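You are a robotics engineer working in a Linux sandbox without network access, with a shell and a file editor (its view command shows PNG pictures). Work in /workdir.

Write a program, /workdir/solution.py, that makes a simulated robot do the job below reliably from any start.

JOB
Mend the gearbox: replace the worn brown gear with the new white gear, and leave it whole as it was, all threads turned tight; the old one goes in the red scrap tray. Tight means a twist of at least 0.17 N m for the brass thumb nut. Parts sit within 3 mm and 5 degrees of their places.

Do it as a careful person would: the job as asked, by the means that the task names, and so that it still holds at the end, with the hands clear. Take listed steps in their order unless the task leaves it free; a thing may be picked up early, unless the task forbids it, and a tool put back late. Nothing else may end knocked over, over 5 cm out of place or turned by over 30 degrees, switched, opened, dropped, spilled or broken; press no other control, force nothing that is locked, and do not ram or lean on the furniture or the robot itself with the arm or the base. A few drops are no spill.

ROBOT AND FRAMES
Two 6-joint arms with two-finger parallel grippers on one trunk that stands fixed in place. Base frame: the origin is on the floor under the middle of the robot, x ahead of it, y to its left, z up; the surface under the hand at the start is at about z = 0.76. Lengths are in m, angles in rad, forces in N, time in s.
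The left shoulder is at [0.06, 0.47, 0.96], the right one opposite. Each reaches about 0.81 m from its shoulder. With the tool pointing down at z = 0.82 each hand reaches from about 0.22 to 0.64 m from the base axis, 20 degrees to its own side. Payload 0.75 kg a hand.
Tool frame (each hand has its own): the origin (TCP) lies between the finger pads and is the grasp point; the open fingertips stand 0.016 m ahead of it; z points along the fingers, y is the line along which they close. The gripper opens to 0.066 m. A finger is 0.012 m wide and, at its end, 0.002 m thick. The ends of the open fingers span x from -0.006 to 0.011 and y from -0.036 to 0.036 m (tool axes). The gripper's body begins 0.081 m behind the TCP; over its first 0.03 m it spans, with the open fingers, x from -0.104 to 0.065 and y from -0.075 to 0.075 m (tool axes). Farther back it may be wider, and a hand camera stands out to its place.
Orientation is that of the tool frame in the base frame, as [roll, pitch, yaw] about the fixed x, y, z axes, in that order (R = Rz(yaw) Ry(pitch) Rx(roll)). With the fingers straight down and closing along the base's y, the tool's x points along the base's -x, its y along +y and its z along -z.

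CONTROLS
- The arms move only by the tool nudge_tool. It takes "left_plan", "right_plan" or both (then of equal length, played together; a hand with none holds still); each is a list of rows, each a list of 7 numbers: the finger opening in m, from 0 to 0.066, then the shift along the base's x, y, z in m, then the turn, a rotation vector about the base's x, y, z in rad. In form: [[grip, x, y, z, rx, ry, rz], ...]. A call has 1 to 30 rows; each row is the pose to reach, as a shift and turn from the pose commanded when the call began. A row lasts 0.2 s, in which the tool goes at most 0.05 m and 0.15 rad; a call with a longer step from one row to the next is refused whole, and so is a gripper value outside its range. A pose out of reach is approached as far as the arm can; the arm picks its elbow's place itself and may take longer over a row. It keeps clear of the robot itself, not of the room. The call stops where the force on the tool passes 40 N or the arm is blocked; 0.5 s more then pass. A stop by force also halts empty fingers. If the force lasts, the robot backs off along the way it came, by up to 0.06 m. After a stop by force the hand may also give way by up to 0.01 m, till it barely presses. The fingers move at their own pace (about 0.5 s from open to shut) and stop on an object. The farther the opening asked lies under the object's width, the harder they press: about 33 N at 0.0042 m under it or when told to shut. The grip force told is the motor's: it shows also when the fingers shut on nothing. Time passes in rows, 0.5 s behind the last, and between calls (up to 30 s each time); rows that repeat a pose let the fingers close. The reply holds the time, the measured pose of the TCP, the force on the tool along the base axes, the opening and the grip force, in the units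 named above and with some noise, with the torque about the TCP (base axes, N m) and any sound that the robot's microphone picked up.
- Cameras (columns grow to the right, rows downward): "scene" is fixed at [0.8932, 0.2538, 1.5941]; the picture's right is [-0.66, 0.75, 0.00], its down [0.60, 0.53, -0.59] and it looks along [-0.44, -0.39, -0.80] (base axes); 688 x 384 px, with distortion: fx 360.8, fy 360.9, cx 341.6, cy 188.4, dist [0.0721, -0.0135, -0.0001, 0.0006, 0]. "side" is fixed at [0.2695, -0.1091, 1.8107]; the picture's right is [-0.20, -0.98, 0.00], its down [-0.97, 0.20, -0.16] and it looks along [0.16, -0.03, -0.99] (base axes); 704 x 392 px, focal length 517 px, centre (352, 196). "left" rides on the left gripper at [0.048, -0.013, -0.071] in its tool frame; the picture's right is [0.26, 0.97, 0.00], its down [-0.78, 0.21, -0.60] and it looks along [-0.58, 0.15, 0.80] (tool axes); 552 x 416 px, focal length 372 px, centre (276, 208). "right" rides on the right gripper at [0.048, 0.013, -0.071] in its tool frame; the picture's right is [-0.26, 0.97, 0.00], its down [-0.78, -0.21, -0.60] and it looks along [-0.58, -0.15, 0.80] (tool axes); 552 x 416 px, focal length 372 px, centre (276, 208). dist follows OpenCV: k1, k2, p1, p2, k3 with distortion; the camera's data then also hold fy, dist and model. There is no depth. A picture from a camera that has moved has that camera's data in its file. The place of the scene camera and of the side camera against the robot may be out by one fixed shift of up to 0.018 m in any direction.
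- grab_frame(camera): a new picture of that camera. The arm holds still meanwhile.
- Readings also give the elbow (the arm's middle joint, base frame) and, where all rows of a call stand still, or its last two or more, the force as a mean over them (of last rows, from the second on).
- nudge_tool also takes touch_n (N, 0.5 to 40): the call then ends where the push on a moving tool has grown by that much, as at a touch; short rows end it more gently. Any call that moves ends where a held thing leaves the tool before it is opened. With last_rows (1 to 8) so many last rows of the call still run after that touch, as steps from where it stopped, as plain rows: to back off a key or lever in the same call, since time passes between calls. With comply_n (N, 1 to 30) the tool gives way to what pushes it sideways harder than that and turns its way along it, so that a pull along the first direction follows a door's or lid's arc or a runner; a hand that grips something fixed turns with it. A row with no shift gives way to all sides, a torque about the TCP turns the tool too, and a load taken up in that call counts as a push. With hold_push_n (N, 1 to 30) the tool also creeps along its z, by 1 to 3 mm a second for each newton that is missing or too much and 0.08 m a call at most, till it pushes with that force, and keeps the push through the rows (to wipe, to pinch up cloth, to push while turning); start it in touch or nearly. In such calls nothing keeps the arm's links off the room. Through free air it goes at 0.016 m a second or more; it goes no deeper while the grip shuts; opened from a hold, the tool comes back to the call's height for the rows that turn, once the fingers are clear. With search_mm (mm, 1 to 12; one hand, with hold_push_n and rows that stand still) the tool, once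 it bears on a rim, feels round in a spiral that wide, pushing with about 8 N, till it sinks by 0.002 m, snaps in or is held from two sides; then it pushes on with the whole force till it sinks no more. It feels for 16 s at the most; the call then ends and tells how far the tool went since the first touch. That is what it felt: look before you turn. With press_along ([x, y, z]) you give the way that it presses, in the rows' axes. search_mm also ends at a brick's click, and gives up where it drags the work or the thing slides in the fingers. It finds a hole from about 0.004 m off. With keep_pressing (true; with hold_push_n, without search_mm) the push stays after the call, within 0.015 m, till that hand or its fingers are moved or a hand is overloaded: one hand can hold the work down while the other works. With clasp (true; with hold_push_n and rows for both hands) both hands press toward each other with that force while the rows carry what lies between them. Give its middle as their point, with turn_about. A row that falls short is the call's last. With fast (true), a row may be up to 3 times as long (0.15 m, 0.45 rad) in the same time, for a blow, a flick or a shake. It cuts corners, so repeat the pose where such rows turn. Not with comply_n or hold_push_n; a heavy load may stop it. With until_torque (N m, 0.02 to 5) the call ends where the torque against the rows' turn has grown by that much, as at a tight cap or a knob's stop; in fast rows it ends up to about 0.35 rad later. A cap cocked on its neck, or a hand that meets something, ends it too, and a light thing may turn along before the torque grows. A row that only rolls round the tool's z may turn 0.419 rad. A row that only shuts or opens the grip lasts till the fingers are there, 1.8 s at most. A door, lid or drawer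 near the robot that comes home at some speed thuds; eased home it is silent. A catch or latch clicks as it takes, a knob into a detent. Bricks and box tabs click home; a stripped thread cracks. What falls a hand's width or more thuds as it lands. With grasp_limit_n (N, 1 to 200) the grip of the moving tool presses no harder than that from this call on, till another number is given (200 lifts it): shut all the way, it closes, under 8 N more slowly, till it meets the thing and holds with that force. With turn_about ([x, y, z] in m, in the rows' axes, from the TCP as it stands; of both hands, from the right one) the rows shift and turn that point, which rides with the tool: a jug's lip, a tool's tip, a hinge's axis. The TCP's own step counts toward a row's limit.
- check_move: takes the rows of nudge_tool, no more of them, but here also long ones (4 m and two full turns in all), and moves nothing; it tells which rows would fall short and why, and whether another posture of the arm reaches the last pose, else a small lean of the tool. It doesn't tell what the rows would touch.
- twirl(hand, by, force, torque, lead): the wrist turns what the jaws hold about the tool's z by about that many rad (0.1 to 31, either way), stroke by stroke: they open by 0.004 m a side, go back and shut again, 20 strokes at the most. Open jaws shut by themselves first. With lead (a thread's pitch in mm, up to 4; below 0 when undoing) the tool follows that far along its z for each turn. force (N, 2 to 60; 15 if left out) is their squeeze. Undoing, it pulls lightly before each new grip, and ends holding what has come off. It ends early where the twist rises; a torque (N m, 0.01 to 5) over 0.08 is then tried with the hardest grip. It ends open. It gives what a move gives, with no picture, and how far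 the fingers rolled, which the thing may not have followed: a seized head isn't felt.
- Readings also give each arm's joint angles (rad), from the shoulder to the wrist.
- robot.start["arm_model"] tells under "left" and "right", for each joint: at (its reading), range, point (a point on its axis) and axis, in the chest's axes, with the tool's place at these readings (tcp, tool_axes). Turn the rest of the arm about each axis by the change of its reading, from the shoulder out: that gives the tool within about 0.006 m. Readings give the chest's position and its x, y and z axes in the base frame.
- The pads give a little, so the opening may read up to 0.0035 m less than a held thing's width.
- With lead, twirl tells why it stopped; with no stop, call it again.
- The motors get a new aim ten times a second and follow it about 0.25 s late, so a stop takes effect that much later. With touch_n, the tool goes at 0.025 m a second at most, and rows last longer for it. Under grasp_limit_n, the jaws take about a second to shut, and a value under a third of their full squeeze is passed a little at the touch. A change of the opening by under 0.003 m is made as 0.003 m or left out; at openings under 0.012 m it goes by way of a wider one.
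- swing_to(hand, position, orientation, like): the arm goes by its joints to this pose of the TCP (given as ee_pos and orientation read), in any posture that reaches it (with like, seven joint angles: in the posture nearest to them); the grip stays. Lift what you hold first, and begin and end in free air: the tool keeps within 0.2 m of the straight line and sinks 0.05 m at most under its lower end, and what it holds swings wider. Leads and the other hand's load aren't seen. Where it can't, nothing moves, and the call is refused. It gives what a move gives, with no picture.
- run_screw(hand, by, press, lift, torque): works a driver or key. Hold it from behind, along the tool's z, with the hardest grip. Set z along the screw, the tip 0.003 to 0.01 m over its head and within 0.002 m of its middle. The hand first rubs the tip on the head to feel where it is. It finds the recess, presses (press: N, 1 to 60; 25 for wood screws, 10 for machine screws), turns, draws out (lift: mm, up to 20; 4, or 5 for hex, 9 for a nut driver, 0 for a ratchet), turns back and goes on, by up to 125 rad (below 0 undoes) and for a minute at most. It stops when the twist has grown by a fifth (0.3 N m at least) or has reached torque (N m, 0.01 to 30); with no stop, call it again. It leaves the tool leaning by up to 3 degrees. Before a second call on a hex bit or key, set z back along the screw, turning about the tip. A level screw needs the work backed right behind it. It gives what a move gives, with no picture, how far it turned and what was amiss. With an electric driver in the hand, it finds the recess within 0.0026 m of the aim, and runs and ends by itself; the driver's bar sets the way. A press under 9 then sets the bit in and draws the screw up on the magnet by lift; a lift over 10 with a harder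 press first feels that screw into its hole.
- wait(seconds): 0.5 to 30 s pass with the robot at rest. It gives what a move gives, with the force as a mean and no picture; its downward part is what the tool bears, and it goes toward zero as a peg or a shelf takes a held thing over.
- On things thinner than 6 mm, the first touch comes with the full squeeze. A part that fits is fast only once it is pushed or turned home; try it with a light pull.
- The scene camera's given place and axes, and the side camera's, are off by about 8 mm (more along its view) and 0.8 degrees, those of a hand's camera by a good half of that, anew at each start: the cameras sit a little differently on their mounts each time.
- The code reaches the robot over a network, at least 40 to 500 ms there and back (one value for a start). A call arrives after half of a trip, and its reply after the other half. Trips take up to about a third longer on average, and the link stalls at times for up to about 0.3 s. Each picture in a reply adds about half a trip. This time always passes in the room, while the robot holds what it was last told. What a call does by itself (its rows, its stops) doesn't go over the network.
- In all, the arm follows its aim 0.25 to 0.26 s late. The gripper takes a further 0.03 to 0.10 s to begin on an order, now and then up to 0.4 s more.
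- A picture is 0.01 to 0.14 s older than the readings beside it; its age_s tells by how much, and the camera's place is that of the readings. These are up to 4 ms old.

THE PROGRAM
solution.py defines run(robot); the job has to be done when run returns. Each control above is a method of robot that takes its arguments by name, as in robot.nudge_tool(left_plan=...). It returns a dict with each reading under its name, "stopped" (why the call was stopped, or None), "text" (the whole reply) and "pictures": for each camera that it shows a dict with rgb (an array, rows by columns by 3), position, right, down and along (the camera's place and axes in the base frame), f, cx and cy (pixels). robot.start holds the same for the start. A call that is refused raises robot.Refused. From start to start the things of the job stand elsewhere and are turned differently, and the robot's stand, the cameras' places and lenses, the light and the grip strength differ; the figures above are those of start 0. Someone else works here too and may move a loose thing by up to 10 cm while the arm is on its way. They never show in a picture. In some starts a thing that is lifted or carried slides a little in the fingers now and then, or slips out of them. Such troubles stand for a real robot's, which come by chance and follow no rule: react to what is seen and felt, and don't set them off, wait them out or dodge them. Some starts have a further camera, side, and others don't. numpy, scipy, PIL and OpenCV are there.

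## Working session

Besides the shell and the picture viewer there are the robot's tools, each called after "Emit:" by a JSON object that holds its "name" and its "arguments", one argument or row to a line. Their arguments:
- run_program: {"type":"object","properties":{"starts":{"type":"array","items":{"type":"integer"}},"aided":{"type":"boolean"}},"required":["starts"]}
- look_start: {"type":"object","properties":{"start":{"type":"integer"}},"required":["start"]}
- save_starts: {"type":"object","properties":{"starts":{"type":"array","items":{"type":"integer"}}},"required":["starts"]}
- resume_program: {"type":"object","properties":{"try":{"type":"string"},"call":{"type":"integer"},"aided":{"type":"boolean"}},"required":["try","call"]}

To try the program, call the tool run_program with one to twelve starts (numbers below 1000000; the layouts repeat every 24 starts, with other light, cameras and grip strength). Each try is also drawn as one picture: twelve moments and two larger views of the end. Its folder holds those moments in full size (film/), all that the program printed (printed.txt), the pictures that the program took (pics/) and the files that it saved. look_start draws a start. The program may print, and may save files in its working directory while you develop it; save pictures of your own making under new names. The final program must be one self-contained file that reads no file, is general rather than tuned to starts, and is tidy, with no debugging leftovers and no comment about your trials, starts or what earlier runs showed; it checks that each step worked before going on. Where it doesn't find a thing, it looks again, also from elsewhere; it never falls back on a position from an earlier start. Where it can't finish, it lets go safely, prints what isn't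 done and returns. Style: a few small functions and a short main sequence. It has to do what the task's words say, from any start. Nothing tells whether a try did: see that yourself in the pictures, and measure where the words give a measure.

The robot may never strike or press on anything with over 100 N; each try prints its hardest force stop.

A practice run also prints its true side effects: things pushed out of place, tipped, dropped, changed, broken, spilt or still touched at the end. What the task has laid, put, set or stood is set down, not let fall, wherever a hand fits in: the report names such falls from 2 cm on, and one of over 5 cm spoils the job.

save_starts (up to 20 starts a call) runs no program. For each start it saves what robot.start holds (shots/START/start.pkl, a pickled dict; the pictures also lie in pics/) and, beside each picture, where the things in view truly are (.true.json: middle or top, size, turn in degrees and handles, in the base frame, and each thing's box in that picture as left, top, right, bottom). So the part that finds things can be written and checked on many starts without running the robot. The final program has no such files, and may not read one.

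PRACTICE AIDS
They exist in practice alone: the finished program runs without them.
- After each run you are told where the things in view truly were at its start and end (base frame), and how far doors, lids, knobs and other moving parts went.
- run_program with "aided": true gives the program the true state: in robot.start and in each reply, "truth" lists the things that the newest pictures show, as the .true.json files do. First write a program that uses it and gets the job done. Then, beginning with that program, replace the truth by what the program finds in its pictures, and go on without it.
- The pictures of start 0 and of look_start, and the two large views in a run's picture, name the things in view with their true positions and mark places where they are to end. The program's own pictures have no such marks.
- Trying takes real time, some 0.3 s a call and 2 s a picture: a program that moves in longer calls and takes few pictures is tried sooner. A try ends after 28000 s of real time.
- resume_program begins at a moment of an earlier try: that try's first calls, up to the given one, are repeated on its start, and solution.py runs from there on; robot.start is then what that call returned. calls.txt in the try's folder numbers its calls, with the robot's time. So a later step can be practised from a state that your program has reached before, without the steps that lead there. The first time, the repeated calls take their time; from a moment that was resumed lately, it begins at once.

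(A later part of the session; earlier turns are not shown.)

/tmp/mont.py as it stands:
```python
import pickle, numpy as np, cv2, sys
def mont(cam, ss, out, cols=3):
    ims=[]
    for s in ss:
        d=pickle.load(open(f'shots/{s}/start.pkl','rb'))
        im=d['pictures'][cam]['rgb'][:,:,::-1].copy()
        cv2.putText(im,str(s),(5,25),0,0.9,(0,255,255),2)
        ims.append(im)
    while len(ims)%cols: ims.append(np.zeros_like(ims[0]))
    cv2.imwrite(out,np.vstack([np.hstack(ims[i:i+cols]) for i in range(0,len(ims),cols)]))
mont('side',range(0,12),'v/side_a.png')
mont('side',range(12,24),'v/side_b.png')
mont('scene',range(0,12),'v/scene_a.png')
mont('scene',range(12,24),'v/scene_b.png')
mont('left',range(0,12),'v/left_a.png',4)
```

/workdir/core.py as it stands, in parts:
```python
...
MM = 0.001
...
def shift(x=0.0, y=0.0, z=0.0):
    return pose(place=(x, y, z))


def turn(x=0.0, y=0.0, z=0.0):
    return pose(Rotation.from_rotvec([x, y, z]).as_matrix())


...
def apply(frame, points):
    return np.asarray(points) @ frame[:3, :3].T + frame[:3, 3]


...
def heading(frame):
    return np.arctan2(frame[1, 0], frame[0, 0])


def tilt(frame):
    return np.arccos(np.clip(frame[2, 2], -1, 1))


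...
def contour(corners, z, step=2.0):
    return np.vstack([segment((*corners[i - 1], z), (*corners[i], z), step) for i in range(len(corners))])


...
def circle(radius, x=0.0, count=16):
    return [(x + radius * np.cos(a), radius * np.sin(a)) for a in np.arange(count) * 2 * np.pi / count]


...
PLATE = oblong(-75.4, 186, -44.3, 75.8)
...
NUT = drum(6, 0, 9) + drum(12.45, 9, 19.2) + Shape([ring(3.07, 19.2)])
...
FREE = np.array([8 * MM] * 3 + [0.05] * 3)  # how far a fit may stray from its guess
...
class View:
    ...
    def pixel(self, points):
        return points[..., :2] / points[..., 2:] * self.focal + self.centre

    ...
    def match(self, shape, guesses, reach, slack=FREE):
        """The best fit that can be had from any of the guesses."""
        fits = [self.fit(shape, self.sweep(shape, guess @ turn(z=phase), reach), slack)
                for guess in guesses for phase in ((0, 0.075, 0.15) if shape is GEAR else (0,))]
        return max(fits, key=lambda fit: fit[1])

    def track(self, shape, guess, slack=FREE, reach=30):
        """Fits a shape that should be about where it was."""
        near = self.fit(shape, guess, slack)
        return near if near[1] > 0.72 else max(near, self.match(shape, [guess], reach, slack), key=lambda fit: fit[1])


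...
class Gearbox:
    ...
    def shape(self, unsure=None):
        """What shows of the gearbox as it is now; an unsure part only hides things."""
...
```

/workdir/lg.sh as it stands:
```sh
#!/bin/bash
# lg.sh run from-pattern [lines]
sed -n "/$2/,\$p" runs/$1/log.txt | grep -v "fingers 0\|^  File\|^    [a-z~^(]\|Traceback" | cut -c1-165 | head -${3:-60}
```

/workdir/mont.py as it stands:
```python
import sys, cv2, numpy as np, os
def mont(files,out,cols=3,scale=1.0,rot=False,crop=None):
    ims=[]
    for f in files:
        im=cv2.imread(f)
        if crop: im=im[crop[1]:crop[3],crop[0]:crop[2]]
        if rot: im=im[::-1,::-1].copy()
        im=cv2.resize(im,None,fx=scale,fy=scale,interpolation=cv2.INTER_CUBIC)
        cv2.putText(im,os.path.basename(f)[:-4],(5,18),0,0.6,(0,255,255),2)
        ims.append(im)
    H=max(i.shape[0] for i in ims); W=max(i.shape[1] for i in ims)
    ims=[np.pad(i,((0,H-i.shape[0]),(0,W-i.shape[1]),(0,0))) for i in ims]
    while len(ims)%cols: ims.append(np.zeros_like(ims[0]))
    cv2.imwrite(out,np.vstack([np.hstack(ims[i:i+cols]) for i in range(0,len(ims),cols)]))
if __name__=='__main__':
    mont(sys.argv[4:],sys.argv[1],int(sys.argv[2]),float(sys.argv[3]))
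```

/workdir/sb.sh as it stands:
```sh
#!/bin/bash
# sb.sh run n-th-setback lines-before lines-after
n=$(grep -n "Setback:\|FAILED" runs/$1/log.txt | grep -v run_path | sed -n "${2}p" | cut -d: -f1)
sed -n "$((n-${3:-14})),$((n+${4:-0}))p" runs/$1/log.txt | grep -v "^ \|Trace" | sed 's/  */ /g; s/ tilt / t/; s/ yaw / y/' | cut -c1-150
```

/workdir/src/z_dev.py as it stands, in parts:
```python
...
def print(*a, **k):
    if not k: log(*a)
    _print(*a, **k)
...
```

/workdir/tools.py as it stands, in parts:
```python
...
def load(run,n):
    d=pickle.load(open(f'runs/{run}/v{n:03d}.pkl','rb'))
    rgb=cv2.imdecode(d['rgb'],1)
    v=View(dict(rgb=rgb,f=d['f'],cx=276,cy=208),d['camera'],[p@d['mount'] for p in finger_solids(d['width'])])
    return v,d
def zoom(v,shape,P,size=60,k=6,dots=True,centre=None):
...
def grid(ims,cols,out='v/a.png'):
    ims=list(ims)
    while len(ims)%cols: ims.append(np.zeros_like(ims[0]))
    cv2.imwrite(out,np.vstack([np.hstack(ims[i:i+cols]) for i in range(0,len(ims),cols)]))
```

View /workdir/v/a.png

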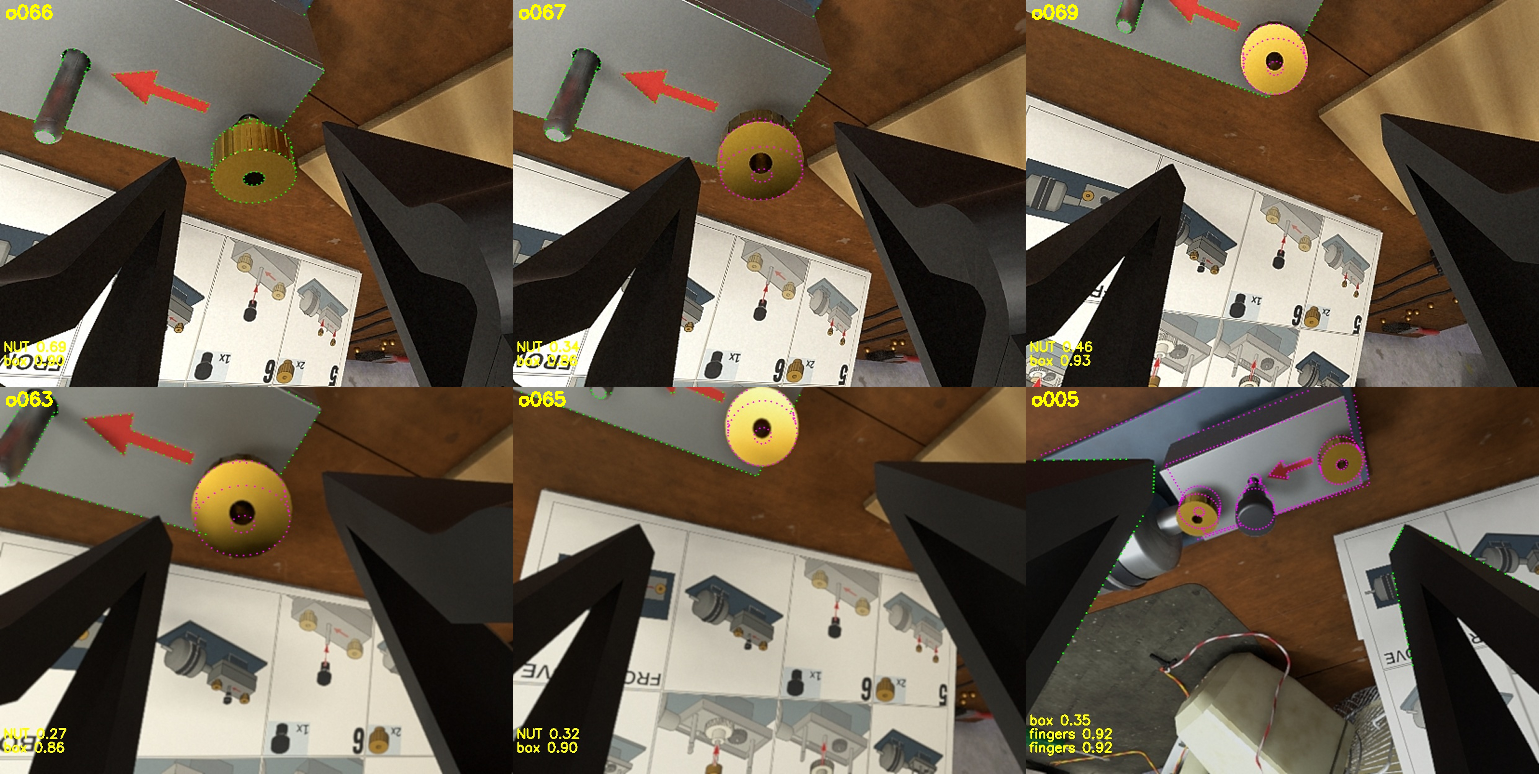

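```bash
cd /workdir; ./sb.sh 026_start106 1 7 26 | grep -v "match"; echo ======; ./lg.sh 026_start101 "STEP 8" 200 | grep -v "match\|track box" | sed 's/  */ /g; s/ tilt / t/; s/ yaw / y/' | cut -c1-125 | head -90
```

```text
[158 p48 t326] grip r G [46.6 -0.4 32.4] z[-0.1 -0.1] F[7.1 4.4 1.7] w24.0 ff 33.3
[159 p49 t326] fit NUT 0.74 at [ 468.7 -193.5 847.8] t0.1 y-85.4
[159 p49 t326] hold [-0.66 -0.01 25.93] t[-0.12 0.16]
[160 p49 t328] line miss [3.3 2.5 3.4] r G [44.3 3.1 43.8] z[-0.6 0.7] F[-0.2 0.3 -6.1] w24.0
[161 p49 t330] line miss [-0.1 -0.9 -1.5] r G [47.3 -0.8 48.4] z[ 0.1 -0.1] F[ 4.3 3. -3.7] w24.0
[161 p49 t330] spot thumb nut [ 347. -389. 760.]
[162 p49 t333] STOP stopped in row 5 (right hand): the held thing left the tool; the commanded pose is now the measured one
[162 p49 t333] Setback: the thumb nut slipped out of the fingers
[163 p49 t334] grip r W [ 430.4 -259.6 943.7] z[0.8 0.2] F[-2.5 -2.3 0. ] w45.8 ff 0.0
[164 p49 t335] grip r W [ 430.7 -258.6 944. ] z[0.9 0.5] F[-0.9 -1.1 -0.7] w55.9 ff 0.1
[165 p49 t339] line miss [1.6 0.7 0.2] r W [ 432.3 -257.9 984.2] z[1. 0.6] F[ 0.1 0.5 -4.3] w55.9
[167 p50 t341] track box 0.93 at [ 466. -146.8 841.4] t0.1 y-85.4
[169 p51 t343] track box 0.92 at [ 465.3 -147.3 841.4] y-85.4 
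[169 p51 t343] ON PIN thumb nut [0.66 1.12 9.33] 0.21 t0.0
[171 p52 t346] spot thumb nut 0.83 at [ 435.3 -240.3 756.3] t0.4
[173 p53 t349] spot thumb nut 0.78 at [ 434.5 -240.3 758.2] t0.9
[173 p53 t349] STEP 4 take_off thumb nut real 525 cpu 24
[175 p54 t353] track box 0.94 at [ 465.6 -147.3 841.3] t0.1 y-85.4
[178 p55 t356] track box 0.87 at [ 466.5 -147.2 841.6] y-85.4 
[179 p55 t360] settle miss [ 1.3 -2.5 -0.4] r G [-43.4 1.1 45.7] z[0.1 0.2] F[2.1 1.3 3.3] w45.8
[180 p56 t360] track box 0.86 at [ 466.3 -146.9 841.4] y-85.5 
[181 p56 t363] settle miss [ 1.1 -0.5 -1.1] r G [-45.4 1.1 45. ] z[-0. 0.1] F[-3.2 -3.3 2.3] w45.8
[182 p57 t363] track box 0.88 at [ 466.9 -146.6 842.4] y-85.5 
[183 p57 t366] line miss [ 0.4 -0.8 1.8] r G [-45.2 0.3 25.9] z[-0. 0.] F[2.3 1.9 3.7] w45.8
[186 p58 t369] track box 0.91 at [ 466.4 -147.1 841.9] y-85.4 
[186 p58 t369] ON PIN thumb nut [ 0.06 -0.33 0.44] 0.75 t0.1
[187 p58 t371] NUT 0.44 [-0.8 -0.32 -3.23] [-0.15 0. 0.15]
[188 p58 t373] line miss [-0.1 -0.6 0.4] r G [-45.4 -0.2 24.9] z[-0. -0.1] F[6.2 5.1 0.6] w45.8
[189 p58 t374] NUT 0.44 [ 0.35 1.08 -0.28] [ 0.05 -0.19 0.35]
[191 p58 t378] grip r G [-44.6 -0.5 25.2] z[ 0.2 -0.1] F[-6.9 -7.3 -2.1] w45.5 ff 0.1
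[194 p59 t382] track box 0.87 at [ 466.3 -147.2 841.5] y-85.2 
======
[345 p100 t669] STEP 8 put_on new gear real 878 cpu 35
[347 p101 t673] track GEAR 0.66 at [333.5 -68.9 761.6] t0.0 y28.2
[348 p101 t676] settle miss [ 0.1 0.3 -2.7] r W [333.3 -69.7 809.2] z[1.3 4.8] F[1.8 0.9 3. ] w35.6
[349 p102 t676] track GEAR 0.05 at [324.9 -56.3 766.8] t0.0 y33.3
[349 p102 t676] Setback: the new gear is not where it was
[350 p102 t678] grip r W [332.3 -69.5 808.9] z[1.1 4.8] F[-0.1 1.3 2.8] w45.5 ff 0.1
[351 p102 t682] line miss [1.8 1.8 0.1] r W [334.1 -67.7 848.9] z[1.4 5. ] F[ 0.5 -0.2 -6.1] w45.5
[355 p104 t688] ON PIN new gear [-1.02 1.49 28.33] 0.26 t0.0
[357 p105 t691] spot new gear 0.51 at [289.2 -96.2 767.7] t3.1
[359 p106 t695] spot new gear 0.42 at [519.7 -35.9 756.3] t22.7
[361 p107 t698] spot new gear 0.42 at [543.7 -82.3 756.7] t0.8
[363 p108 t702] spot new gear 0.25 at [470.9 -43.2 767.7] t22.8
[365 p109 t706] spot new gear 0.61 at [288.5 -96.6 762.7] t1.2
[367 p110 t709] spot new gear 0.72 at [290. -96.4 761.6] t0.3
[369 p111 t713] track GEAR 0.58 at [290.2 -96.6 762.4] t0.3 y2.5
[370 p111 t716] settle miss [0.1 0.7 3.1] r W [289.7 -96.8 815.8] z[2.5 5. ] F[-1.3 -2.3 2.7] w35.6
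[371 p112 t716] track GEAR 0.54 at [290.2 -96.5 761.1] t0.0 y2.6
[372 p112 t720] settle miss [-0.5 -0.8 0.1] r W [289.3 -98.3 811.6] z[2.4 4.5] F[-0.8 -0.7 2.4] w35.6
[373 p113 t720] track GEAR 0.78 at [290.7 -95.8 759.8] t0.0 y2.5
[374 p113 t723] line miss [ 0.4 0.9 -0.3] r W [290.5 -95.9 787.8] z[2.4 4.6] F[-0.5 -1.1 4.1] w35.6
[375 p113 t724] grip r W [290.1 -95.8 787.6] z[2.4 4.7] F[-1. -3.4 4.3] w13.9 ff 33.3
[376 p114 t724] fit GEAR 0.58 at [290.4 -95.1 759.1] t0.0 y2.9
[376 p114 t724] hold [ 1.92 0.08 28.42] t[-5.31 0.08]
[377 p114 t728] line miss [2.7 2.5 1.9] r W [292.9 -93.4 809.5] z[2.9 5.2] F[ 1.3 1.5 -5.7] w13.9
[379 p115 t731] fit GEAR 0.60 at [487.2 -73.5 913.3] t1.3 y20.0
[379 p115 t731] hold [ 1.65 0. 28.79] t[-5.29 0.11]
[380 p115 t734] settle miss [-1.3 -2.1 -1.4] r G [11.3 -0.8 73. ] z[-5.3 -0.2] F[-2.6 -2.8 1.6] w13.9
[381 p116 t734] fit GEAR 0.41 at [482.4 -83.4 887.7] t0.0 y22.0
[381 p116 t734] hold [ 1.65 0. 28.79] t[-5.29 0.11]
[381 p116 t734] Setback: the new gear sits badly in the fingers
[382 p116 t737] line miss [1.6 0.9 1.6] r G [10.1 0.5 94.6] z[-5.7 0.1] F[-10.5 -9.6 -3.6] w13.9
[383 p116 t739] line miss [-0.2 0. 3.8] r G [10.2 0.3 98.4] z[-5.7 0.2] F[-11.8 -10.7 -4.3] w13.9
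[383 p116 t739] spot new gear [329. -95. 760.]
[385 p117 t742] fit GEAR 0.70 at [333. -95.2 800.9] t1.5 y0.3
[385 p117 t742] hold [ 1.66 0.02 28.8 ] t[-5.3 0.12]
[386 p117 t746] line miss [-0.1 0.4 1.2] r W [328.4 -95.5 791. ] z[3.2 5. ] F[0.6 0.8 3.1] w13.9
[387 p117 t747] send {'hold_push_n': 1, 'press_along': [0, 0, -1]} r W [328.2 -95.6 788.9] z[3. 5.] F[0.8 1.9 3.9] w13.9 M[-0
[388 p117 t749] grip r W [328.1 -96.5 787. ] z[2.9 4.7] F[-0.5 0. 1.9] w45.9 ff 0.1
[389 p117 t752] line miss [-1. 0.9 -0.6] r W [325. -98.8 826.2] z[2.5 4.5] F[-0.4 0.3 -5.9] w45.9
[390 p118 t752] track GEAR 0.63 at [327.8 -95.6 761.4] t0.6 y-0.0
[394 p120 t758] ON PIN new gear [ 0.82 -3.05 18.9 ] 0.22 t0.0
[396 p121 t762] spot new gear 0.59 at [326. -96.3 765.5] t0.6
[398 p122 t765] spot new gear 0.70 at [328. -95.6 762.1] t0.7
[400 p123 t769] track GEAR 0.58 at [327.6 -95.7 762.6] t0.7 y12.8
[401 p123 t773] settle miss [ 1.1 -2.7 0.7] r W [328.4 -99.5 813.6] z[1.6 5.3] F[-1.1 -1.2 3.2] w36.0
[402 p124 t773] track GEAR 0.72 at [329.1 -95.2 760. ] t0.0 y12.9
[403 p124 t776] settle miss [ 1.3 0.2 -0.1] r W [330.1 -96. 810.3] z[1.6 4.8] F[1.6 2. 2.5] w36.0
[404 p125 t776] track GEAR 0.55 at [328.8 -95.8 760.9] t0.0 y12.9
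[405 p125 t779] line miss [ 0.4 -0.3 -0. ] r W [328.8 -97.1 789.2] z[1.5 4.9] F[1.2 1. 3.9] w36.0
[406 p125 t780] grip r W [328.3 -97. 788.9] z[1.4 4.9] F[-0.3 -2.7 3.1] w14.5 ff 33.0
[407 p126 t780] fit GEAR 0.65 at [328.7 -95. 759.8] t0.0 y13.3
[407 p126 t780] hold [ 0.57 0.14 29.2 ] t[-5.15 0.11]
[408 p126 t784] line miss [-0.1 0.3 -0.2] r W [328.1 -96.7 808.7] z[1.4 4.9] F[ 0.3 -0.5 -6.4] w14.5
[410 p127 t786] fit GEAR 0.62 at [490.8 -74.8 913.7] t1.2 y17.7
[410 p127 t786] hold [-0.26 0.06 30.04] t[-5.13 0.13]
[411 p127 t790] settle miss [-1.9 -2.7 -5.9] r G [13.9 -1.2 69.5] z[-4.6 -0.9] F[-13.7 -12.1 -2.5] w14.2
[412 p128 t790] fit GEAR 0.53 at [481.6 -84.5 883.1] t0.9 y18.9
[412 p128 t790] hold [-0.3 0.11 29.98] t[-5.09 0.13]
[413 p128 t794] settle miss [1.3 2. 3.7] r G [ 8.7 1.1 67. ] z[-5.6 0.4] F[-3.6 -2.2 1.7] w14.2
[414 p129 t794] fit GEAR 0.61 at [485.5 -79. 880.8] t0.7 y18.1
[414 p129 t794] hold [-0.21 0.13 29.84] t[-5.06 0.13]
[415 p129 t797] settle miss [-0.5 -0. -0.8] r G [11. -0.3 62.4] z[-4.9 -0.1] F[2.5 1.6 2.6] w14.2
[416 p130 t797] fit GEAR 0.45 at [483.1 -81.8 876.2] t0.2 y18.2
[416 p130 t797] hold [-0.21 0.13 29.84] t[-5.06 0.13]
[416 p130 t797] Setback: the new gear sits badly in the fingers
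[417 p130 t800] line miss [1.8 2. 7.9] r G [ 8.7 1.1 90.3] z[-5.4 0.3] F[-12.8 -11.2 -4. ] w14.2
[418 p130 t802] line miss [0.5 0.3 0.6] r G [ 8.3 1.5 92.1] z[-5.6 0.4] F[-7.6 -7. -3.9] w14.2
[418 p130 t802] spot new gear [332. -80. 760.]
[420 p131 t805] fit GEAR 0.68 at [335.8 -77.1 803.6] t1.9 y-0.1
[420 p131 t805] hold [-0.24 0.18 29.78] t[-5.07 0.11]
[421 p131 t809] line miss [-1.7 -3.4 -1.8] r W [329.2 -86. 788.9] z[2.1 4.4] F[-2.7 -2. 4.7] w14.2
[422 p131 t810] send {'hold_push_n': 1, 'press_along': [0, 0, -1]} r W [329.2 -86.1 788.8] z[2. 4.3] F[-2.3 -1.3 6.4] w14.2 M
[423 p131 t812] grip r W [330.5 -85.4 787.8] z[2.4 4.5] F[0.6 1.3 3.7] w46.2 ff 0.0
[424 p131 t815] line miss [0.7 2.3 0.5] r W [329.5 -86.3 828.1] z[2.4 4.4] F[-0.1 0.3 -6.2] w46.2
[425 p132 t815] track GEAR 0.58 at [329.3 -84. 761.4] t0.4 y-0.2
[429 p134 t821] ON PIN new gear [-2.17 0.98 27.88] 0.23 t0.0
[431 p135 t825] spot new gear 0.56 at [327.5 -85.1 764.9] t0.8
[433 p136 t829] spot new gear 0.65 at [328.9 -83.8 763.2] t0.6
[435 p137 t832] track GEAR 0.63 at [329.5 -83.9 761.8] t0.6 y-0.3
[436 p137 t836] settle miss [ 1.4 -0.6 2.4] r W [330.3 -85.4 814.5] z[2.7 4.7] F[1.1 1.4 2.3] w36.0
[437 p138 t836] track GEAR 0.71 at [329.7 -83.4 760.4] t0.0 y-0.1
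[438 p138 t839] settle miss [-0.2 -0.4 -0.2] r W [329. -84.8 810.6] z[2.5 4.5] F[0.2 1. 2.8] w36.0
[439 p139 t839] track GEAR 0.63 at [329.8 -83.6 760.3] t0.0 y-0.2
[440 p139 t842] line miss [-0.4 -0.9 -0.2] r W [328.8 -85.4 788.4] z[2.5 4.1] F[ 0.2 -0.9 3. ] w36.0
[441 p139 t844] grip r W [328.9 -85.3 787.5] z[2.5 4.2] F[1.8 0.6 3.3] w0.0 ff 25.9
[441 p139 t844] Setback: the fingers missed the new gear
[442 p139 t845] grip r W [328.4 -85.2 787.3] z[2.4 4.2] F[-1.1 -0.9 2.3] w36.0 ff 0.0
[443 p139 t848] line miss [ 0.9 2. -0.8] r W [329.3 -83.2 826.4] z[2.3 4.1] F[-0.1 0.1 -6. ] w36.0
[447 p141 t854] ON PIN new gear [-1.61 2.15 25.53] 0.25 t0.0
[449 p142 t857] spot new gear 0.47 at [331.1 -76.4 769. ] t1.0
```

```bash
cd /workdir; python mont.py v/a.png 3 0.62 runs/026_start101/o113.jpg runs/026_start101/o116.jpg runs/026_start101/o139.jpg runs/026_start101/o142.jpg runs/026_start101/o130.jpg runs/026_start101/o125.jpg;  sed -n '/^\[449 /,$p' runs/026_start101/log.txt | grep -v "match\|track box\|settle\|^ " | sed 's/  */ /g; s/ tilt / t/; s/ yaw / y/' | cut -c1-115 | head -50
```

```text
[449 p142 t857] spot new gear 0.47 at [331.1 -76.4 769. ] t1.0
[451 p143 t861] spot new gear 0.43 at [550.5 -99.3 748.2] t2.6
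[453 p144 t864] spot new gear 0.47 at [546.1 -84.4 764. ] t20.2
[455 p145 t868] spot new gear 0.66 at [332.3 -72.3 765.1] t1.2
[457 p146 t872] spot new gear 0.75 at [334.6 -73.3 761.8] t0.4
[459 p147 t876] track GEAR 0.62 at [334.7 -73.2 761.5] t0.4 y24.5
[461 p148 t879] track GEAR 0.58 at [335.1 -73.5 760.8] t0.0 y24.7
[463 p149 t882] track GEAR 0.65 at [335.4 -73.4 760.5] t0.0 y37.6
[464 p149 t886] line miss [-1.3 -0.2 0.3] r W [334. -74.6 789.1] z[0.4 5. ] F[-6. -7.7 2.3] w36.0
[465 p149 t887] grip r W [334.8 -73.9 789.5] z[0.5 5.2] F[-4.1 -5.1 3.5] w13.9 ff 32.9
[466 p150 t887] fit GEAR 0.64 at [334.7 -72.7 759.9] t0.1 y35.5
[466 p150 t887] hold [ 1.52 0.17 29.63] t[-5.21 0.14]
[467 p150 t890] line miss [2.5 3.1 1.9] r W [337.3 -70.8 811.4] z[0.9 5.6] F[-0.4 1.2 -5.3] w13.9
[469 p151 t893] fit GEAR 0.75 at [488.8 -74.6 915.3] t1.2 y33.0
[469 p151 t893] hold [ 1.13 0.14 30.25] t[-5.15 0.07]
[471 p152 t897] fit GEAR 0.47 at [483.6 -83.8 885.2] t0.7 y34.3
[471 p152 t897] hold [ 1.22 0.2 30.13] t[-5.08 0.01]
[473 p153 t900] fit GEAR 0.61 at [485.2 -81.3 878.9] t0.6 y33.4
[473 p153 t900] hold [ 1.1 0.2 30.23] t[-5.01 -0.07]
[475 p154 t904] fit GEAR 0.73 at [485.3 -80.7 878.1] t0.1 y33.6
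[475 p154 t904] hold [ 1.01 0.2 30.34] t[-4.97 -0.12]
[477 p155 t907] fit GEAR 0.48 at [483.1 -82. 876.3] t0.2 y33.7
[477 p155 t907] hold [ 1.21 0.29 30.07] t[-4.94 -0.19]
[478 p155 t910] line miss [-0.4 -0.7 -1.5] r G [10.1 -0.1 51.6] z[-5. 0.1] F[ 8.9 7.9 -0.4] w13.9
[479 p155 t915] line miss [ 0.1 -1.1 3.7] r G [10.5 0.5 -6.2] z[-4.9 0. ] F[ 4.1 4.1 11.4] w13.9
[480 p155 t916] grip r G [ 12.3 -0.8 -14.7] z[-4.7 -0. ] F[1.6 1.3 3.4] w35.6 ff 0.0
[481 p155 t920] line miss [2.8 2.6 2.1] r G [ 9.2 1.5 27.4] z[-4.7 0. ] F[ 1.7 0.2 -6.1] w35.6
[482 p156 t920] ON PIN new gear [ 0.95 -0.61 -35.21] 0.66 t0.0
[482 p156 t920] Setback: the new gear is not in its place
[483 p156 t922] grip r G [ 8.7 1.9 31.4] z[-5. 0.2] F[-2. -1.7 -4.2] w45.9 ff 0.0
[484 p156 t926] line miss [2.1 2.5 3.3] r G [ 5.8 3.5 74.7] z[-5.4 0.4] F[-2.2 -1.7 -4.4] w45.9
[488 p158 t931] ON PIN new gear [ 0.92 -0.76 -32.62] 0.60 t0.0
[499 p163 t951] line miss [-1.2 0.5 1.2] r G [ 8.7 -1.2 -3.1] z[-4.9 -0.1] F[1. 2.1 4.5] w35.6
[500 p163 t952] grip r G [10. 0. -4.7] z[-4.6 -0.1] F[-8.7 -7.8 2.2] w13.9 ff 33.0
[501 p164 t952] fit GEAR 0.81 at [483.7 -83. 807.5] t0.1 y-98.4
[501 p164 t952] hold [ 1.38 -0.01 31.3 ] t[-4.61 0.22]
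[502 p164 t955] line miss [ 0.2 -0.4 3.9] r G [ 9.5 0.4 -4.8] z[-4.8 0. ] F[3.8 4.1 5.9] w13.9
[503 p164 t956] grip r G [10.3 0.2 -6.8] z[-4.5 -0.2] F[-3.8 -3.7 1. ] w35.6 ff 0.0
[504 p164 t960] line miss [ 2.1 2.5 -1.6] r G [ 7.5 1.8 31.6] z[-4.7 -0.1] F[ 0.4 0.9 -5.6] w35.6
[505 p165 t960] ON PIN new gear [ 1.1 0.14 -34.41] 0.56 t0.0
[505 p165 t960] Setback: the new gear is not in its place
[505 p165 t960] Traceback (most recent call last):
<run_path>.Unfinished: the new gear is not in its place

[505 p165 t960] FAILED in step 8 Unfinished('the new gear is not in its place')
[506 p165 t962] grip r G [ 6.6 2.8 36.1] z[-4.8 0. ] F[ 3.8 3.7 -3.1] w45.9 ff 0.0
[507 p165 t965] line miss [2.1 1.8 3.2] r G [ 4.4 4.5 79.3] z[-5.3 0.3] F[-2.3 -1.5 -4.6] w45.9
```

View /workdir/v/a.png

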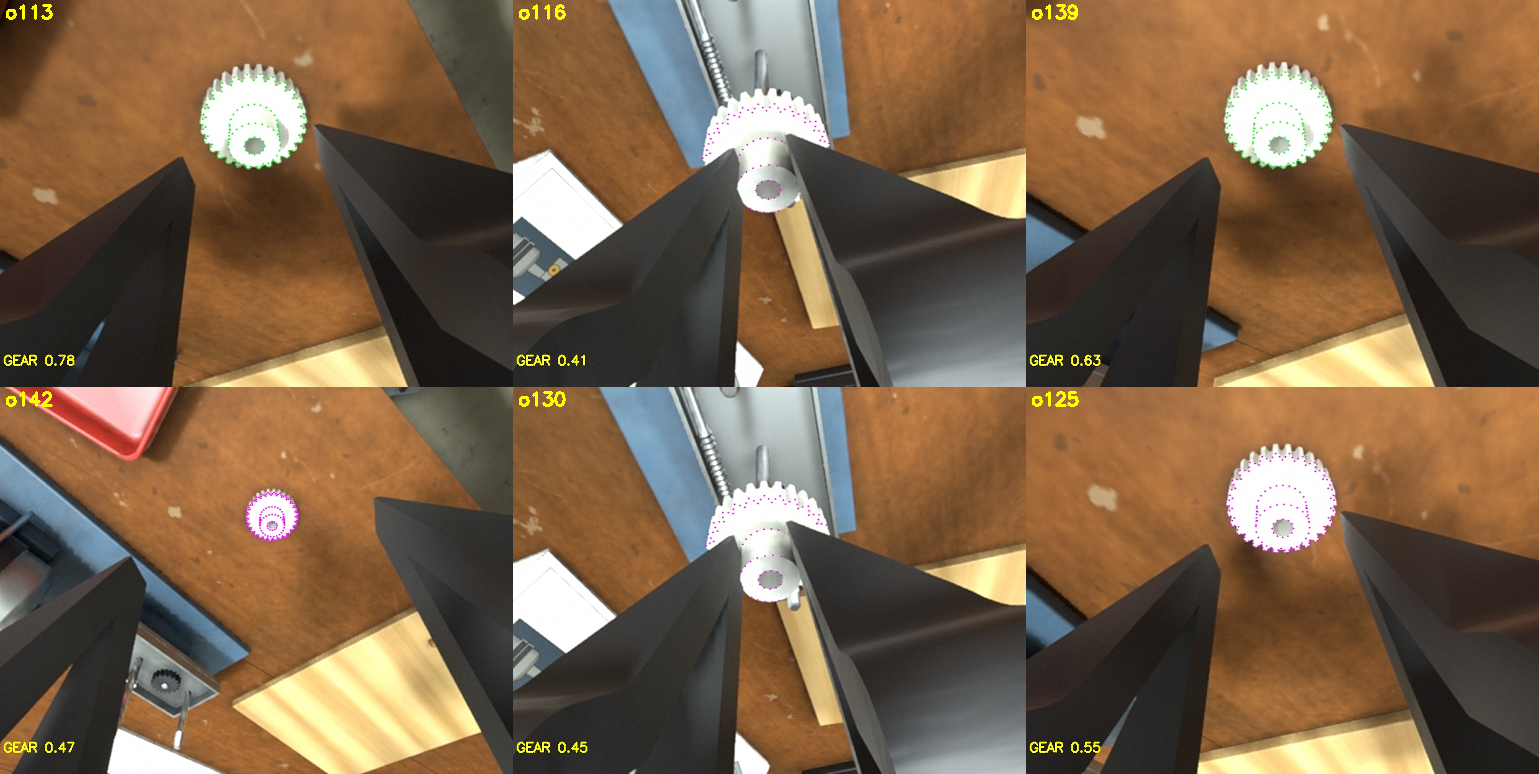

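```bash
cd /workdir; ./sb.sh 026_start120 1 9 | grep -v match; ./sb.sh 026_start120 2 20 | grep -v "match\|fit "; echo; ./sb.sh 026_start107 1 9 9| grep -v match; echo; ./sb.sh 026_start106 2 14 | grep -v match; grep -h "ON PIN new gear\|ON PIN collar\|ON PIN knob" runs/026_*/log.txt | awk '$(NF-2)>0.5' | sed 's/.*ON PIN//; s/tilt.*//' | sort | awk '{printf "%s;", $0}' | sed 's/  */ /g'
```

```text
[339 p98 t618] hold [ 2.67 0.03 29.64] t[-5.61 -0.02]
[339 p98 t618] track box 0.74 at [ 516.8 -122. 840.5] y-79.0 
[340 p98 t621] line miss [-0. -0.2 0.3] r G [ 8.4 -0.1 53. ] z[-5.4 -0.2] F[2.8 1.3 3.2] w14.0
[341 p98 t626] line miss [-0.5 -0.7 3.9] r G [ 8.9 -0.6 -6.4] z[-5.6 0.3] F[-4.6 -3. 7.2] w14.0
[342 p98 t627] grip r G [ 9.1 -1.5 -11.6] z[-5.5 -0.1] F[0. 1.2 3. ] w35.9 ff 0.0
[343 p98 t630] line miss [3.2 2.8 2.2] r G [ 6.9 2.1 30.6] z[-5.8 0.3] F[-0.5 0. -4.9] w35.9
[344 p99 t630] track box 0.73 at [ 516.9 -121.7 840.6] y-79.1 
[344 p99 t630] ON PIN new gear [ 0.88 -0.44 -35.41] 0.69 t0.1
[344 p99 t630] Setback: the new gear is not in its place
[405 p123 t738] hold [ 3.56 -0.23 31.99] t[-6.89 0.32]
[406 p123 t741] settle miss [-1.2 0.1 -4.8] r G [ 8. -1.2 32.9] z[-6.9 -0.3] F[-7. -4.3 -2.1] w55.1
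[407 p124 t741] hold [ 3.56 -0.25 31.97] t[-6.86 0.35]
[408 p124 t744] settle miss [ 0.7 -0.6 3. ] r G [ 9. 0.5 40.7] z[-6.8 -0.2] F[-2.9 -1.1 0.6] w55.1
[409 p125 t744] hold [ 3.56 -0.23 31.97] t[-6.88 0.34]
[410 p125 t747] settle miss [-0.3 0.2 1.1] r G [ 8.1 -0.3 38.8] z[-6.9 -0.4] F[1.6 0.8 2. ] w55.1
[411 p126 t747] hold [ 3.56 -0.23 31.99] t[-6.9 0.32]
[412 p126 t750] line miss [-0.5 -0.1 0.8] r G [ 8.4 -0.6 28. ] z[-6.9 -0.4] F[1.2 1.3 1.7] w55.1
[413 p126 t752] line miss [-0.4 -2.5 -4.3] r G [ 8.7 -0.9 9.9] z[-6.7 -0.5] F[1.2 0.6 3.3] w55.1
[414 p126 t754] line miss [-0. -1.8 6. ] r G [ 8.1 -0.4 6.1] z[-6.6 -0.5] F[-13.2 -10.8 8.2] w55.1
[415 p126 t755] line miss [ 1.2 -2.3 -2. ] r G [ 7.8 0.7 12.2] z[-6.6 -0.6] F[-14.6 -11.2 -9.2] w55.1
[416 p126 t758] line miss [ 1. -2.5 6.1] r G [8. 0.5 6.3] z[-6.8 -0.2] F[ 2.1 -0.6 9.2] w55.1
[417 p126 t759] line miss [ 1.6 -3. -2.5] r G [ 7.6 1. 11.7] z[-6.9 -0.4] F[-19.8 -16.4 -9.1] w55.1
[418 p126 t761] line miss [ 1.2 -3. 5.9] r G [7.5 0.6 6.1] z[-7.3 -0.1] F[-2.7 -4.9 8.7] w55.1
[419 p126 t763] line miss [ 3.4 -2.6 -1.6] r G [ 6.6 2.8 12.6] z[-6.9 0.2] F[-24.8 -19.4 -8.1] w55.1
[420 p126 t765] line miss [ 3.2 -2.9 4.9] r G [6.7 2.6 5.1] z[-6.7 0.1] F[-0.4 -4.5 7. ] w55.1
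[420 p126 t765] Setback: the cover doesn't go home

[308 p86 t562] settle miss [-0.2 -2.3 -2.8] r G [10.3 -0.4 8.8] z[ 0.2 -0.1] F[5.9 4.9 0.8] w35.8
[309 p87 t562] track box 0.70 at [471.6 -83.5 842.7] y-86.9 
[310 p87 t565] settle miss [1.3 0.8 4.9] r G [ 7.3 1.4 16.5] z[-0.4 0.1] F[-1.3 -1.4 1.9] w35.8
[311 p88 t565] track box 0.76 at [471.2 -84. 842.9] y-86.9 
[312 p88 t568] settle miss [-0.5 1.1 -1. ] r G [ 6.9 -0.4 10.6] z[0.1 0.2] F[0.3 0.9 2.9] w35.8
[313 p89 t568] track box 0.72 at [471.6 -83.7 842.8] y-86.9 
[314 p89 t571] line miss [-3.5 -0.2 1.8] r G [ 8. -3.5 -8.6] z[ 0.1 -0.3] F[-1. -0.5 2.4] w35.8
[315 p89 t573] line miss [ 0.7 1.8 -1.2] r G [ 6.2 0.8 -11.6] z[-0.1 -0.1] F[-13.3 -10.5 0.1] w36.0
[316 p89 t574] grip r G [ 6.3 0.3 -11.7] z[ 0. -0.2] F[-11.4 -9.8 0.8] w32.8 ff 33.0
[316 p89 t574] Setback: the fingers missed the worn gear
[317 p89 t575] grip r G [ 5.3 1.9 -12.5] z[-0.4 0.3] F[2.7 3.7 1.3] w42.7 ff 0.1
[318 p89 t579] line miss [3.4 3.3 3.3] r G [ 2.1 5.5 30.7] z[-0.7 0.6] F[-1.8 0. -5.5] w42.9
[320 p90 t582] track box 0.82 at [470.5 -83.8 843. ] t0.1 y-86.8
[322 p91 t585] track box 0.81 at [471.5 -84. 843. ] y-86.8 
[322 p91 t585] ON PIN worn gear [ 0.25 0.3 -35.71] 0.69 t0.0
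[326 p93 t591] track box 0.83 at [469.6 -84.7 842.7] t0.1 y-86.8
[328 p94 t594] track box 0.79 at [471.2 -84.1 842.8] y-86.9 
[329 p94 t597] settle miss [ 1.6 -2.3 -0.1] r G [10.4 1.5 13.8] z[ 0.3 -0.1] F[-5.8 -5.7 1.8] w35.8

[533 p161 t1062] track NUT 0.78 at [ 433.5 -241.8 758. ] t0.1 y-0.0
[534 p161 t1065] settle miss [-3.7 7.8 0.8] r W [ 429.8 -234.1 802.4] z[0.1 0.2] F[-7. 6.4 11.6] w35.0
[535 p162 t1065] track NUT 0.78 at [ 433.3 -242.1 758.1] t0.1 y-0.0
[536 p162 t1068] settle miss [-3.5 7.8 0.4] r W [ 429.8 -234.3 802.1] z[-0. 0.3] F[-7. 10.1 12.1] w34.8
[537 p163 t1068] track NUT 0.76 at [ 433.2 -242.2 758.1] t0.1 y-0.0
[538 p163 t1072] settle miss [-3.3 7.6 0.5] r W [ 429.9 -234.6 802.2] z[0.1 0.4] F[-6.1 13.3 12. ] w34.3
[539 p164 t1072] track NUT 0.77 at [ 433.4 -242.1 757.7] t0.1 y-0.0
[540 p164 t1075] settle miss [-2.8 6.6 2.2] r W [ 430.6 -235.5 803.5] z[-0. 0.2] F[-9. 14.9 16.9] w33.9
[541 p165 t1075] track NUT 0.77 at [ 433.6 -242.2 757.5] t0.1 y-0.0
[542 p165 t1078] STOP stopped in row 10 (right hand): the force on the tool passed its limit at 40 N (the readings are from after the stop); the comma
[542 p165 t1078] line miss [-3.4 12.7 18.3] r W [ 430.2 -229.6 797.4] z[0.6 0.7] F[-4. -2.4 0.1] w33.2
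[543 p165 t1081] line miss [-3.1 12.5 14.4] r W [ 430.5 -229.7 793.5] z[1.1 1. ] F[-6.9 3. 23.2] w34.8
[544 p165 t1083] STOP stopped in row 7 (right hand): the force on the tool passed its limit at 40 N (the readings are from after the stop); the comman
[544 p165 t1083] line miss [-3.8 13. 15.1] r W [ 429.8 -229.2 794.2] z[0.7 0.8] F[-4.7 -2.2 2.9] w35.6
[544 p165 t1083] Setback: the fingers don't get around the thumb nut
 collar [ 0.29 -0.1 -17.75] 0.74 ; collar [ -0.1 -0.16 -17.41] 0.77 ; collar [ -0.22 -0.07 -17.52] 0.76 ; collar [ -0.36 0.02 -18.56] 0.74 ; collar [ -0.53 0.1 -18.23] 0.76 ; collar [ -0.59 -0.14 -18.49] 0.71 ; collar [ -0.65 -0.08 -18.3 ] 0.73 ; collar [ -1.37 -0.09 -18.11] 0.71 ; knob [ 0.05 0.23 17.7 ] 0.77 ; knob [ 0.46 -0.2 18.55] 0.80 ; knob [ 0.5 -0.22 19.17] 0.79 ; knob [ 0.72 -0.42 19.65] 0.77 ; knob [-0.19 0.14 19.05] 0.78 ; knob [-0.5 0.19 19.88] 0.75 ; knob [-0.68 -0.45 17.76] 0.80 ; new gear [ 0.12 0.27 -36. ] 0.69 ; new gear [ 0.35 -0.2 -35.82] 0.79 ; new gear [ 0.41 -0.5 -36.68] 0.86 ; new gear [ 0.42 0.09 -36.18] 0.77 ; new gear [ 0.45 -0.18 -36.58] 0.68 ; new gear [ 0.54 -0.46 -35.76] 0.77 ; new gear [ 0.88 -0.44 -35.41] 0.69 ; new gear [ 0.92 -0.76 -32.62] 0.60 ; new gear [ 0.95 -0.61 -35.21] 0.66 ; new gear [ 1.1 0.14 -34.41] 0.56 ; new gear [ 1.59 -0.84 -32.51] 0.64 ; new gear [ -0.92 -0.31 -36.71] 0.67 ; new gear [ -1.19 -0.48 -35.9 ] 0.71 ;
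```

```bash
cd /workdir; cat > /tmp/t1.py <<'E'
import sys,time; sys.path.insert(0,'/workdir')
from tools import *
ims=[]
for run,n in (('026_start102',67),('026_start102',69),('026_start114',63),('026_start114',65),('026_start102',66),('026_start114',62)):
    v,d=load(run,n); seat=d['box']@shift(-0.046,0,0); t=time.time()
    G=[seat@shift(z=0.012)@turn(l*np.cos(a),l*np.sin(a))@shift(z=-0.004) for l in (0.2,0.4) for a in np.arange(8)*np.pi/4]
    f,s=v.match(NUT,G,6,np.array([3*MM]*3+[.1]*3)); L=inv(seat)@f
    print(run,n,'%.2f'%s,L[:3,3]/MM,'axis',np.degrees(L[:2,2]),'%.2fs'%(time.time()-t)); ims.append(zoom(v,NUT,f,60,4))
grid(ims,3)
for n in range(5,12):
    v,d=load('026_start103',n); box=Gearbox(); sh=box.shape(); t=time.time()
    a=v.track(sh,d['box'],reach=80)
    b=v.match(sh,[d['box']@turn(z=a)@shift(z=z) for a in (-.07,0,.07) for z in (-.015,0,.015)],80,2*FREE)
    print(n,'%.2f %.2f'%(a[1],b[1]),b[0][:3,3]/MM,np.degrees([tilt(b[0]),heading(b[0])]),d['box'][:3,3]/MM,'%.2fs'%(time.time()-t))
E
python /tmp/t1.py
```

```text
026_start102 67 0.89 [ 0.05 -0.35  8.09] axis [ 10.82 -18.34] 0.27s
026_start102 69 0.89 [-0.31 -0.48  8.27] axis [ 11.74 -18.42] 0.21s
026_start114 63 0.89 [-0.76  0.51  8.12] axis [ 12.19 -21.25] 0.24s
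026_start114 65 0.89 [-2.76  0.69 10.13] axis [ 19.24 -19.59] 0.23s
026_start102 66 0.81 [ 1.51 -2.12  7.48] axis [-1.24  1.08] 0.22s
026_start114 62 0.68 [ 0.52 -0.25  5.38] axis [-0.44  0.07] 0.22s
5 0.35 0.92 [477.39 136.67 844.37] [  6.44 -91.48] [504.04 132.16 836.49] 0.60s
6 0.19 0.58 [480.02 143.28 836.76] [  3.76 -90.78] [504.04 132.16 836.49] 0.58s
7 0.21 0.89 [483.64 139.5  846.68] [  6.37 -90.77] [504.04 132.16 836.49] 0.61s
8 0.24 0.81 [480.39 150.65 835.47] [  5.23 -89.35] [504.04 132.16 836.49] 0.61s
9 0.15 0.85 [482.61 142.06 843.5 ] [  6.44 -90.48] [504.04 132.16 836.49] 0.60s
10 0.22 0.32 [487.99 130.87 852.16] [  2.74 -90.39] [504.04 132.16 836.49] 0.57s
11 0.10 0.91 [481.52 140.58 844.5 ] [  6.53 -91.73] [504.04 132.16 836.49] 0.55s
```

View /workdir/v/a.png

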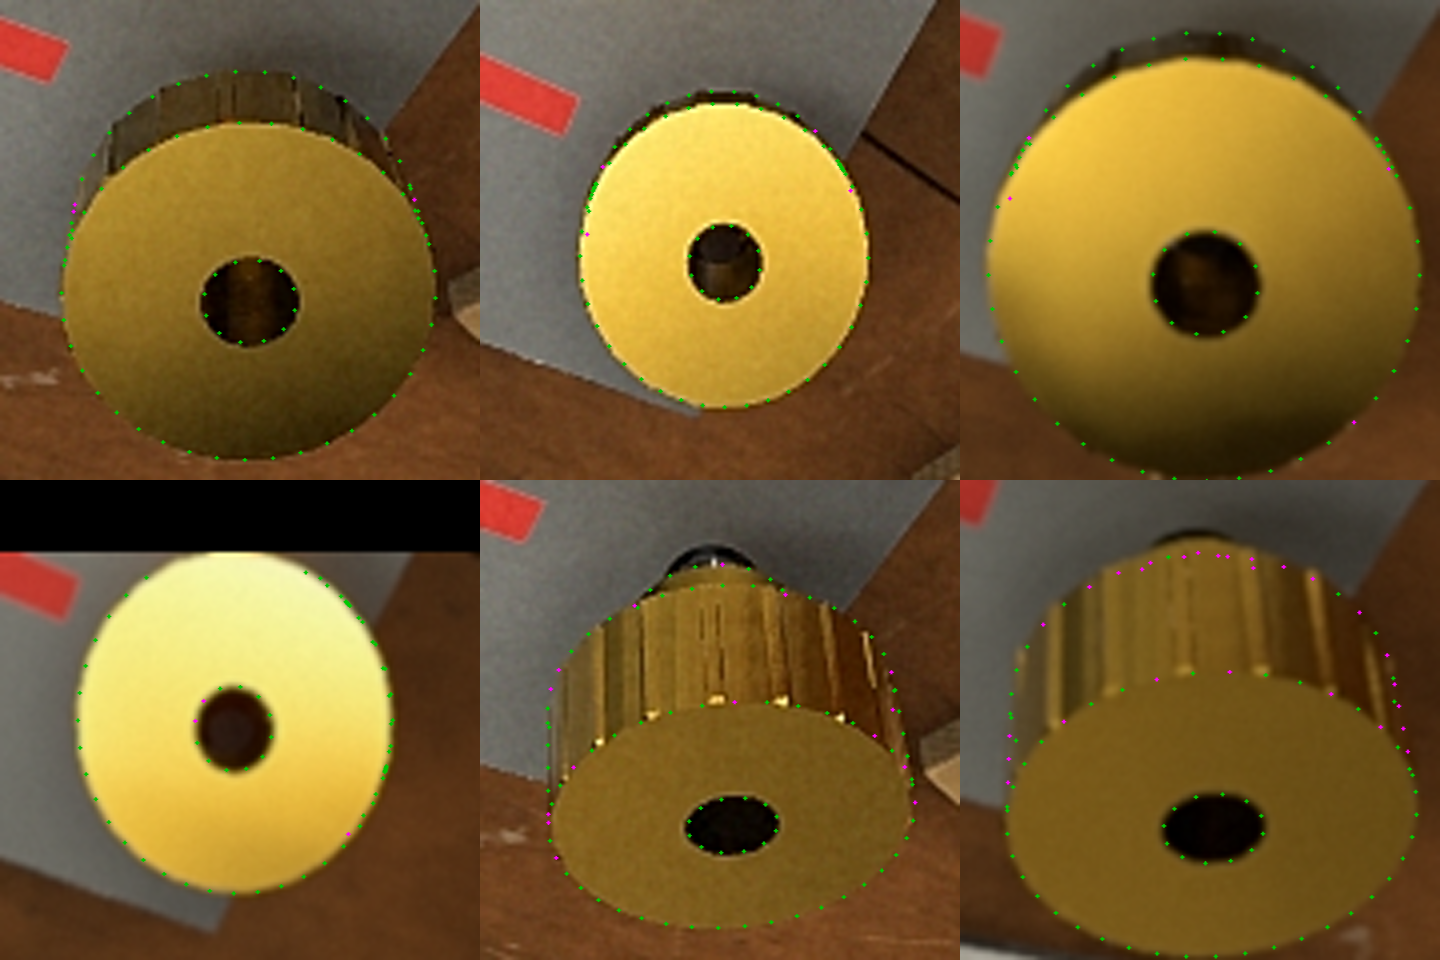

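```bash
cd /workdir; python mont.py v/a.png 3 0.62 runs/026_start106/o052.jpg runs/026_start106/o053.jpg runs/026_start106/o161.jpg; ls runs/026_start106/film
```

```text
00_0s.png
01_37s.png
02_90s.png
03_135s.png
04_218s.png
05_303s.png
06_471s.png
07_653s.png
08_809s.png
09_947s.png
10_1170s.png
11_1330s.png
```

View /workdir/v/a.png

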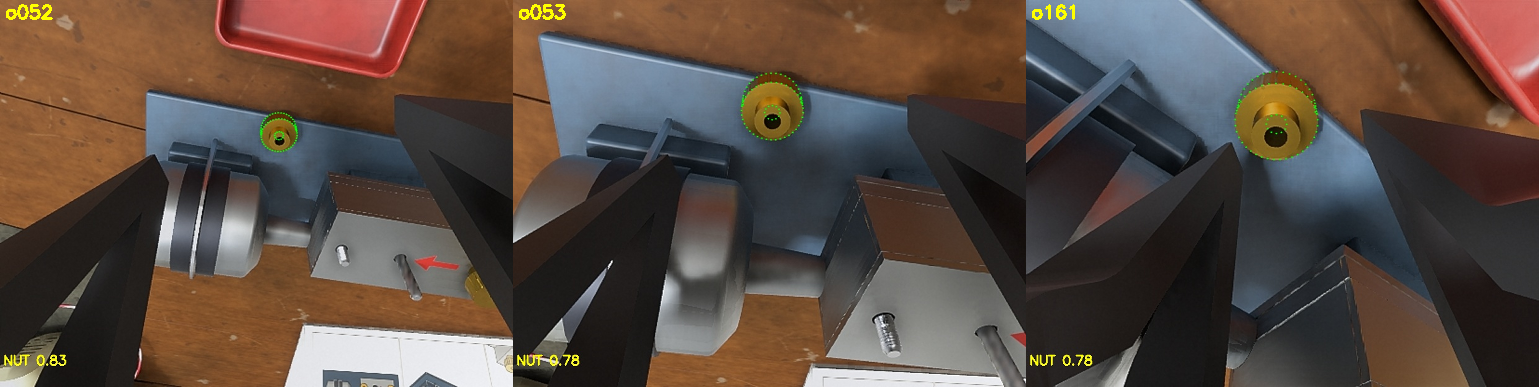

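```bash
cd /workdir; cat > /tmp/m1.py <<'E'
import sys,time; sys.path.insert(0,'/workdir')
from tools import *
m=pickle.load(open('runs/026_start106/state01.pkl','rb'))['hands'][0]['model']
print(np.array(m['range']).T); print(np.array(m['axis']).round(2).tolist()); print(m['at'])
def cyl(x0,x1,r,y=17,z=-34): 
    a=np.linspace(0,2*np.pi,60); return [np.c_[np.full(60,x),y+r*np.cos(a),z+r*np.sin(a)] for x in (x0,x1)]
ims=[]
for run,n in (('026_start106',52),('026_start106',5),('026_start106',7),('026_start106',9)):
    v,d=load(run,n); B=d['box'] if n>20 else v.track(Gearbox().shape(),d['box'],reach=80)[0]
    im=cv2.resize(v.rgb[:,:,::-1],None,fx=1.3,fy=1.3)
    for P,c in [(p,(0,255,0)) for p in cyl(95,185,41)]+[(p,(255,0,255)) for p in cyl(133,133,50)]+[(contour(PLATE,-77)[:,:3]/MM,(0,255,255))]:
        q=apply(inv(v.camera)@B,P*MM); q=q[q[:,2]>.02]
        for u in v.pixel(q): cv2.circle(im,tuple((u*1.3).astype(int)),1,c,-1)
    ims.append(im)
grid(ims,2)
E
python /tmp/m1.py
```

```text
[[-3.05 -1.82  0.    0.03 -3.05 -1.83 -3.05]
 [ 3.05  1.22  0.    3.11  3.05  2.2   3.05]]
[[0.0, 0.0, 1.0], [-0.51, 0.86, 0.0], [0.0, 0.0, 0.0], [-0.51, 0.86, 0.0], [0.86, 0.51, 0.06], [-0.51, 0.86, 0.0], [-0.02, -0.01, -1.0]]
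[0.53302, -0.19303, 0.0, 1.70047, 0.00035, 1.65422, 0.52988]
```

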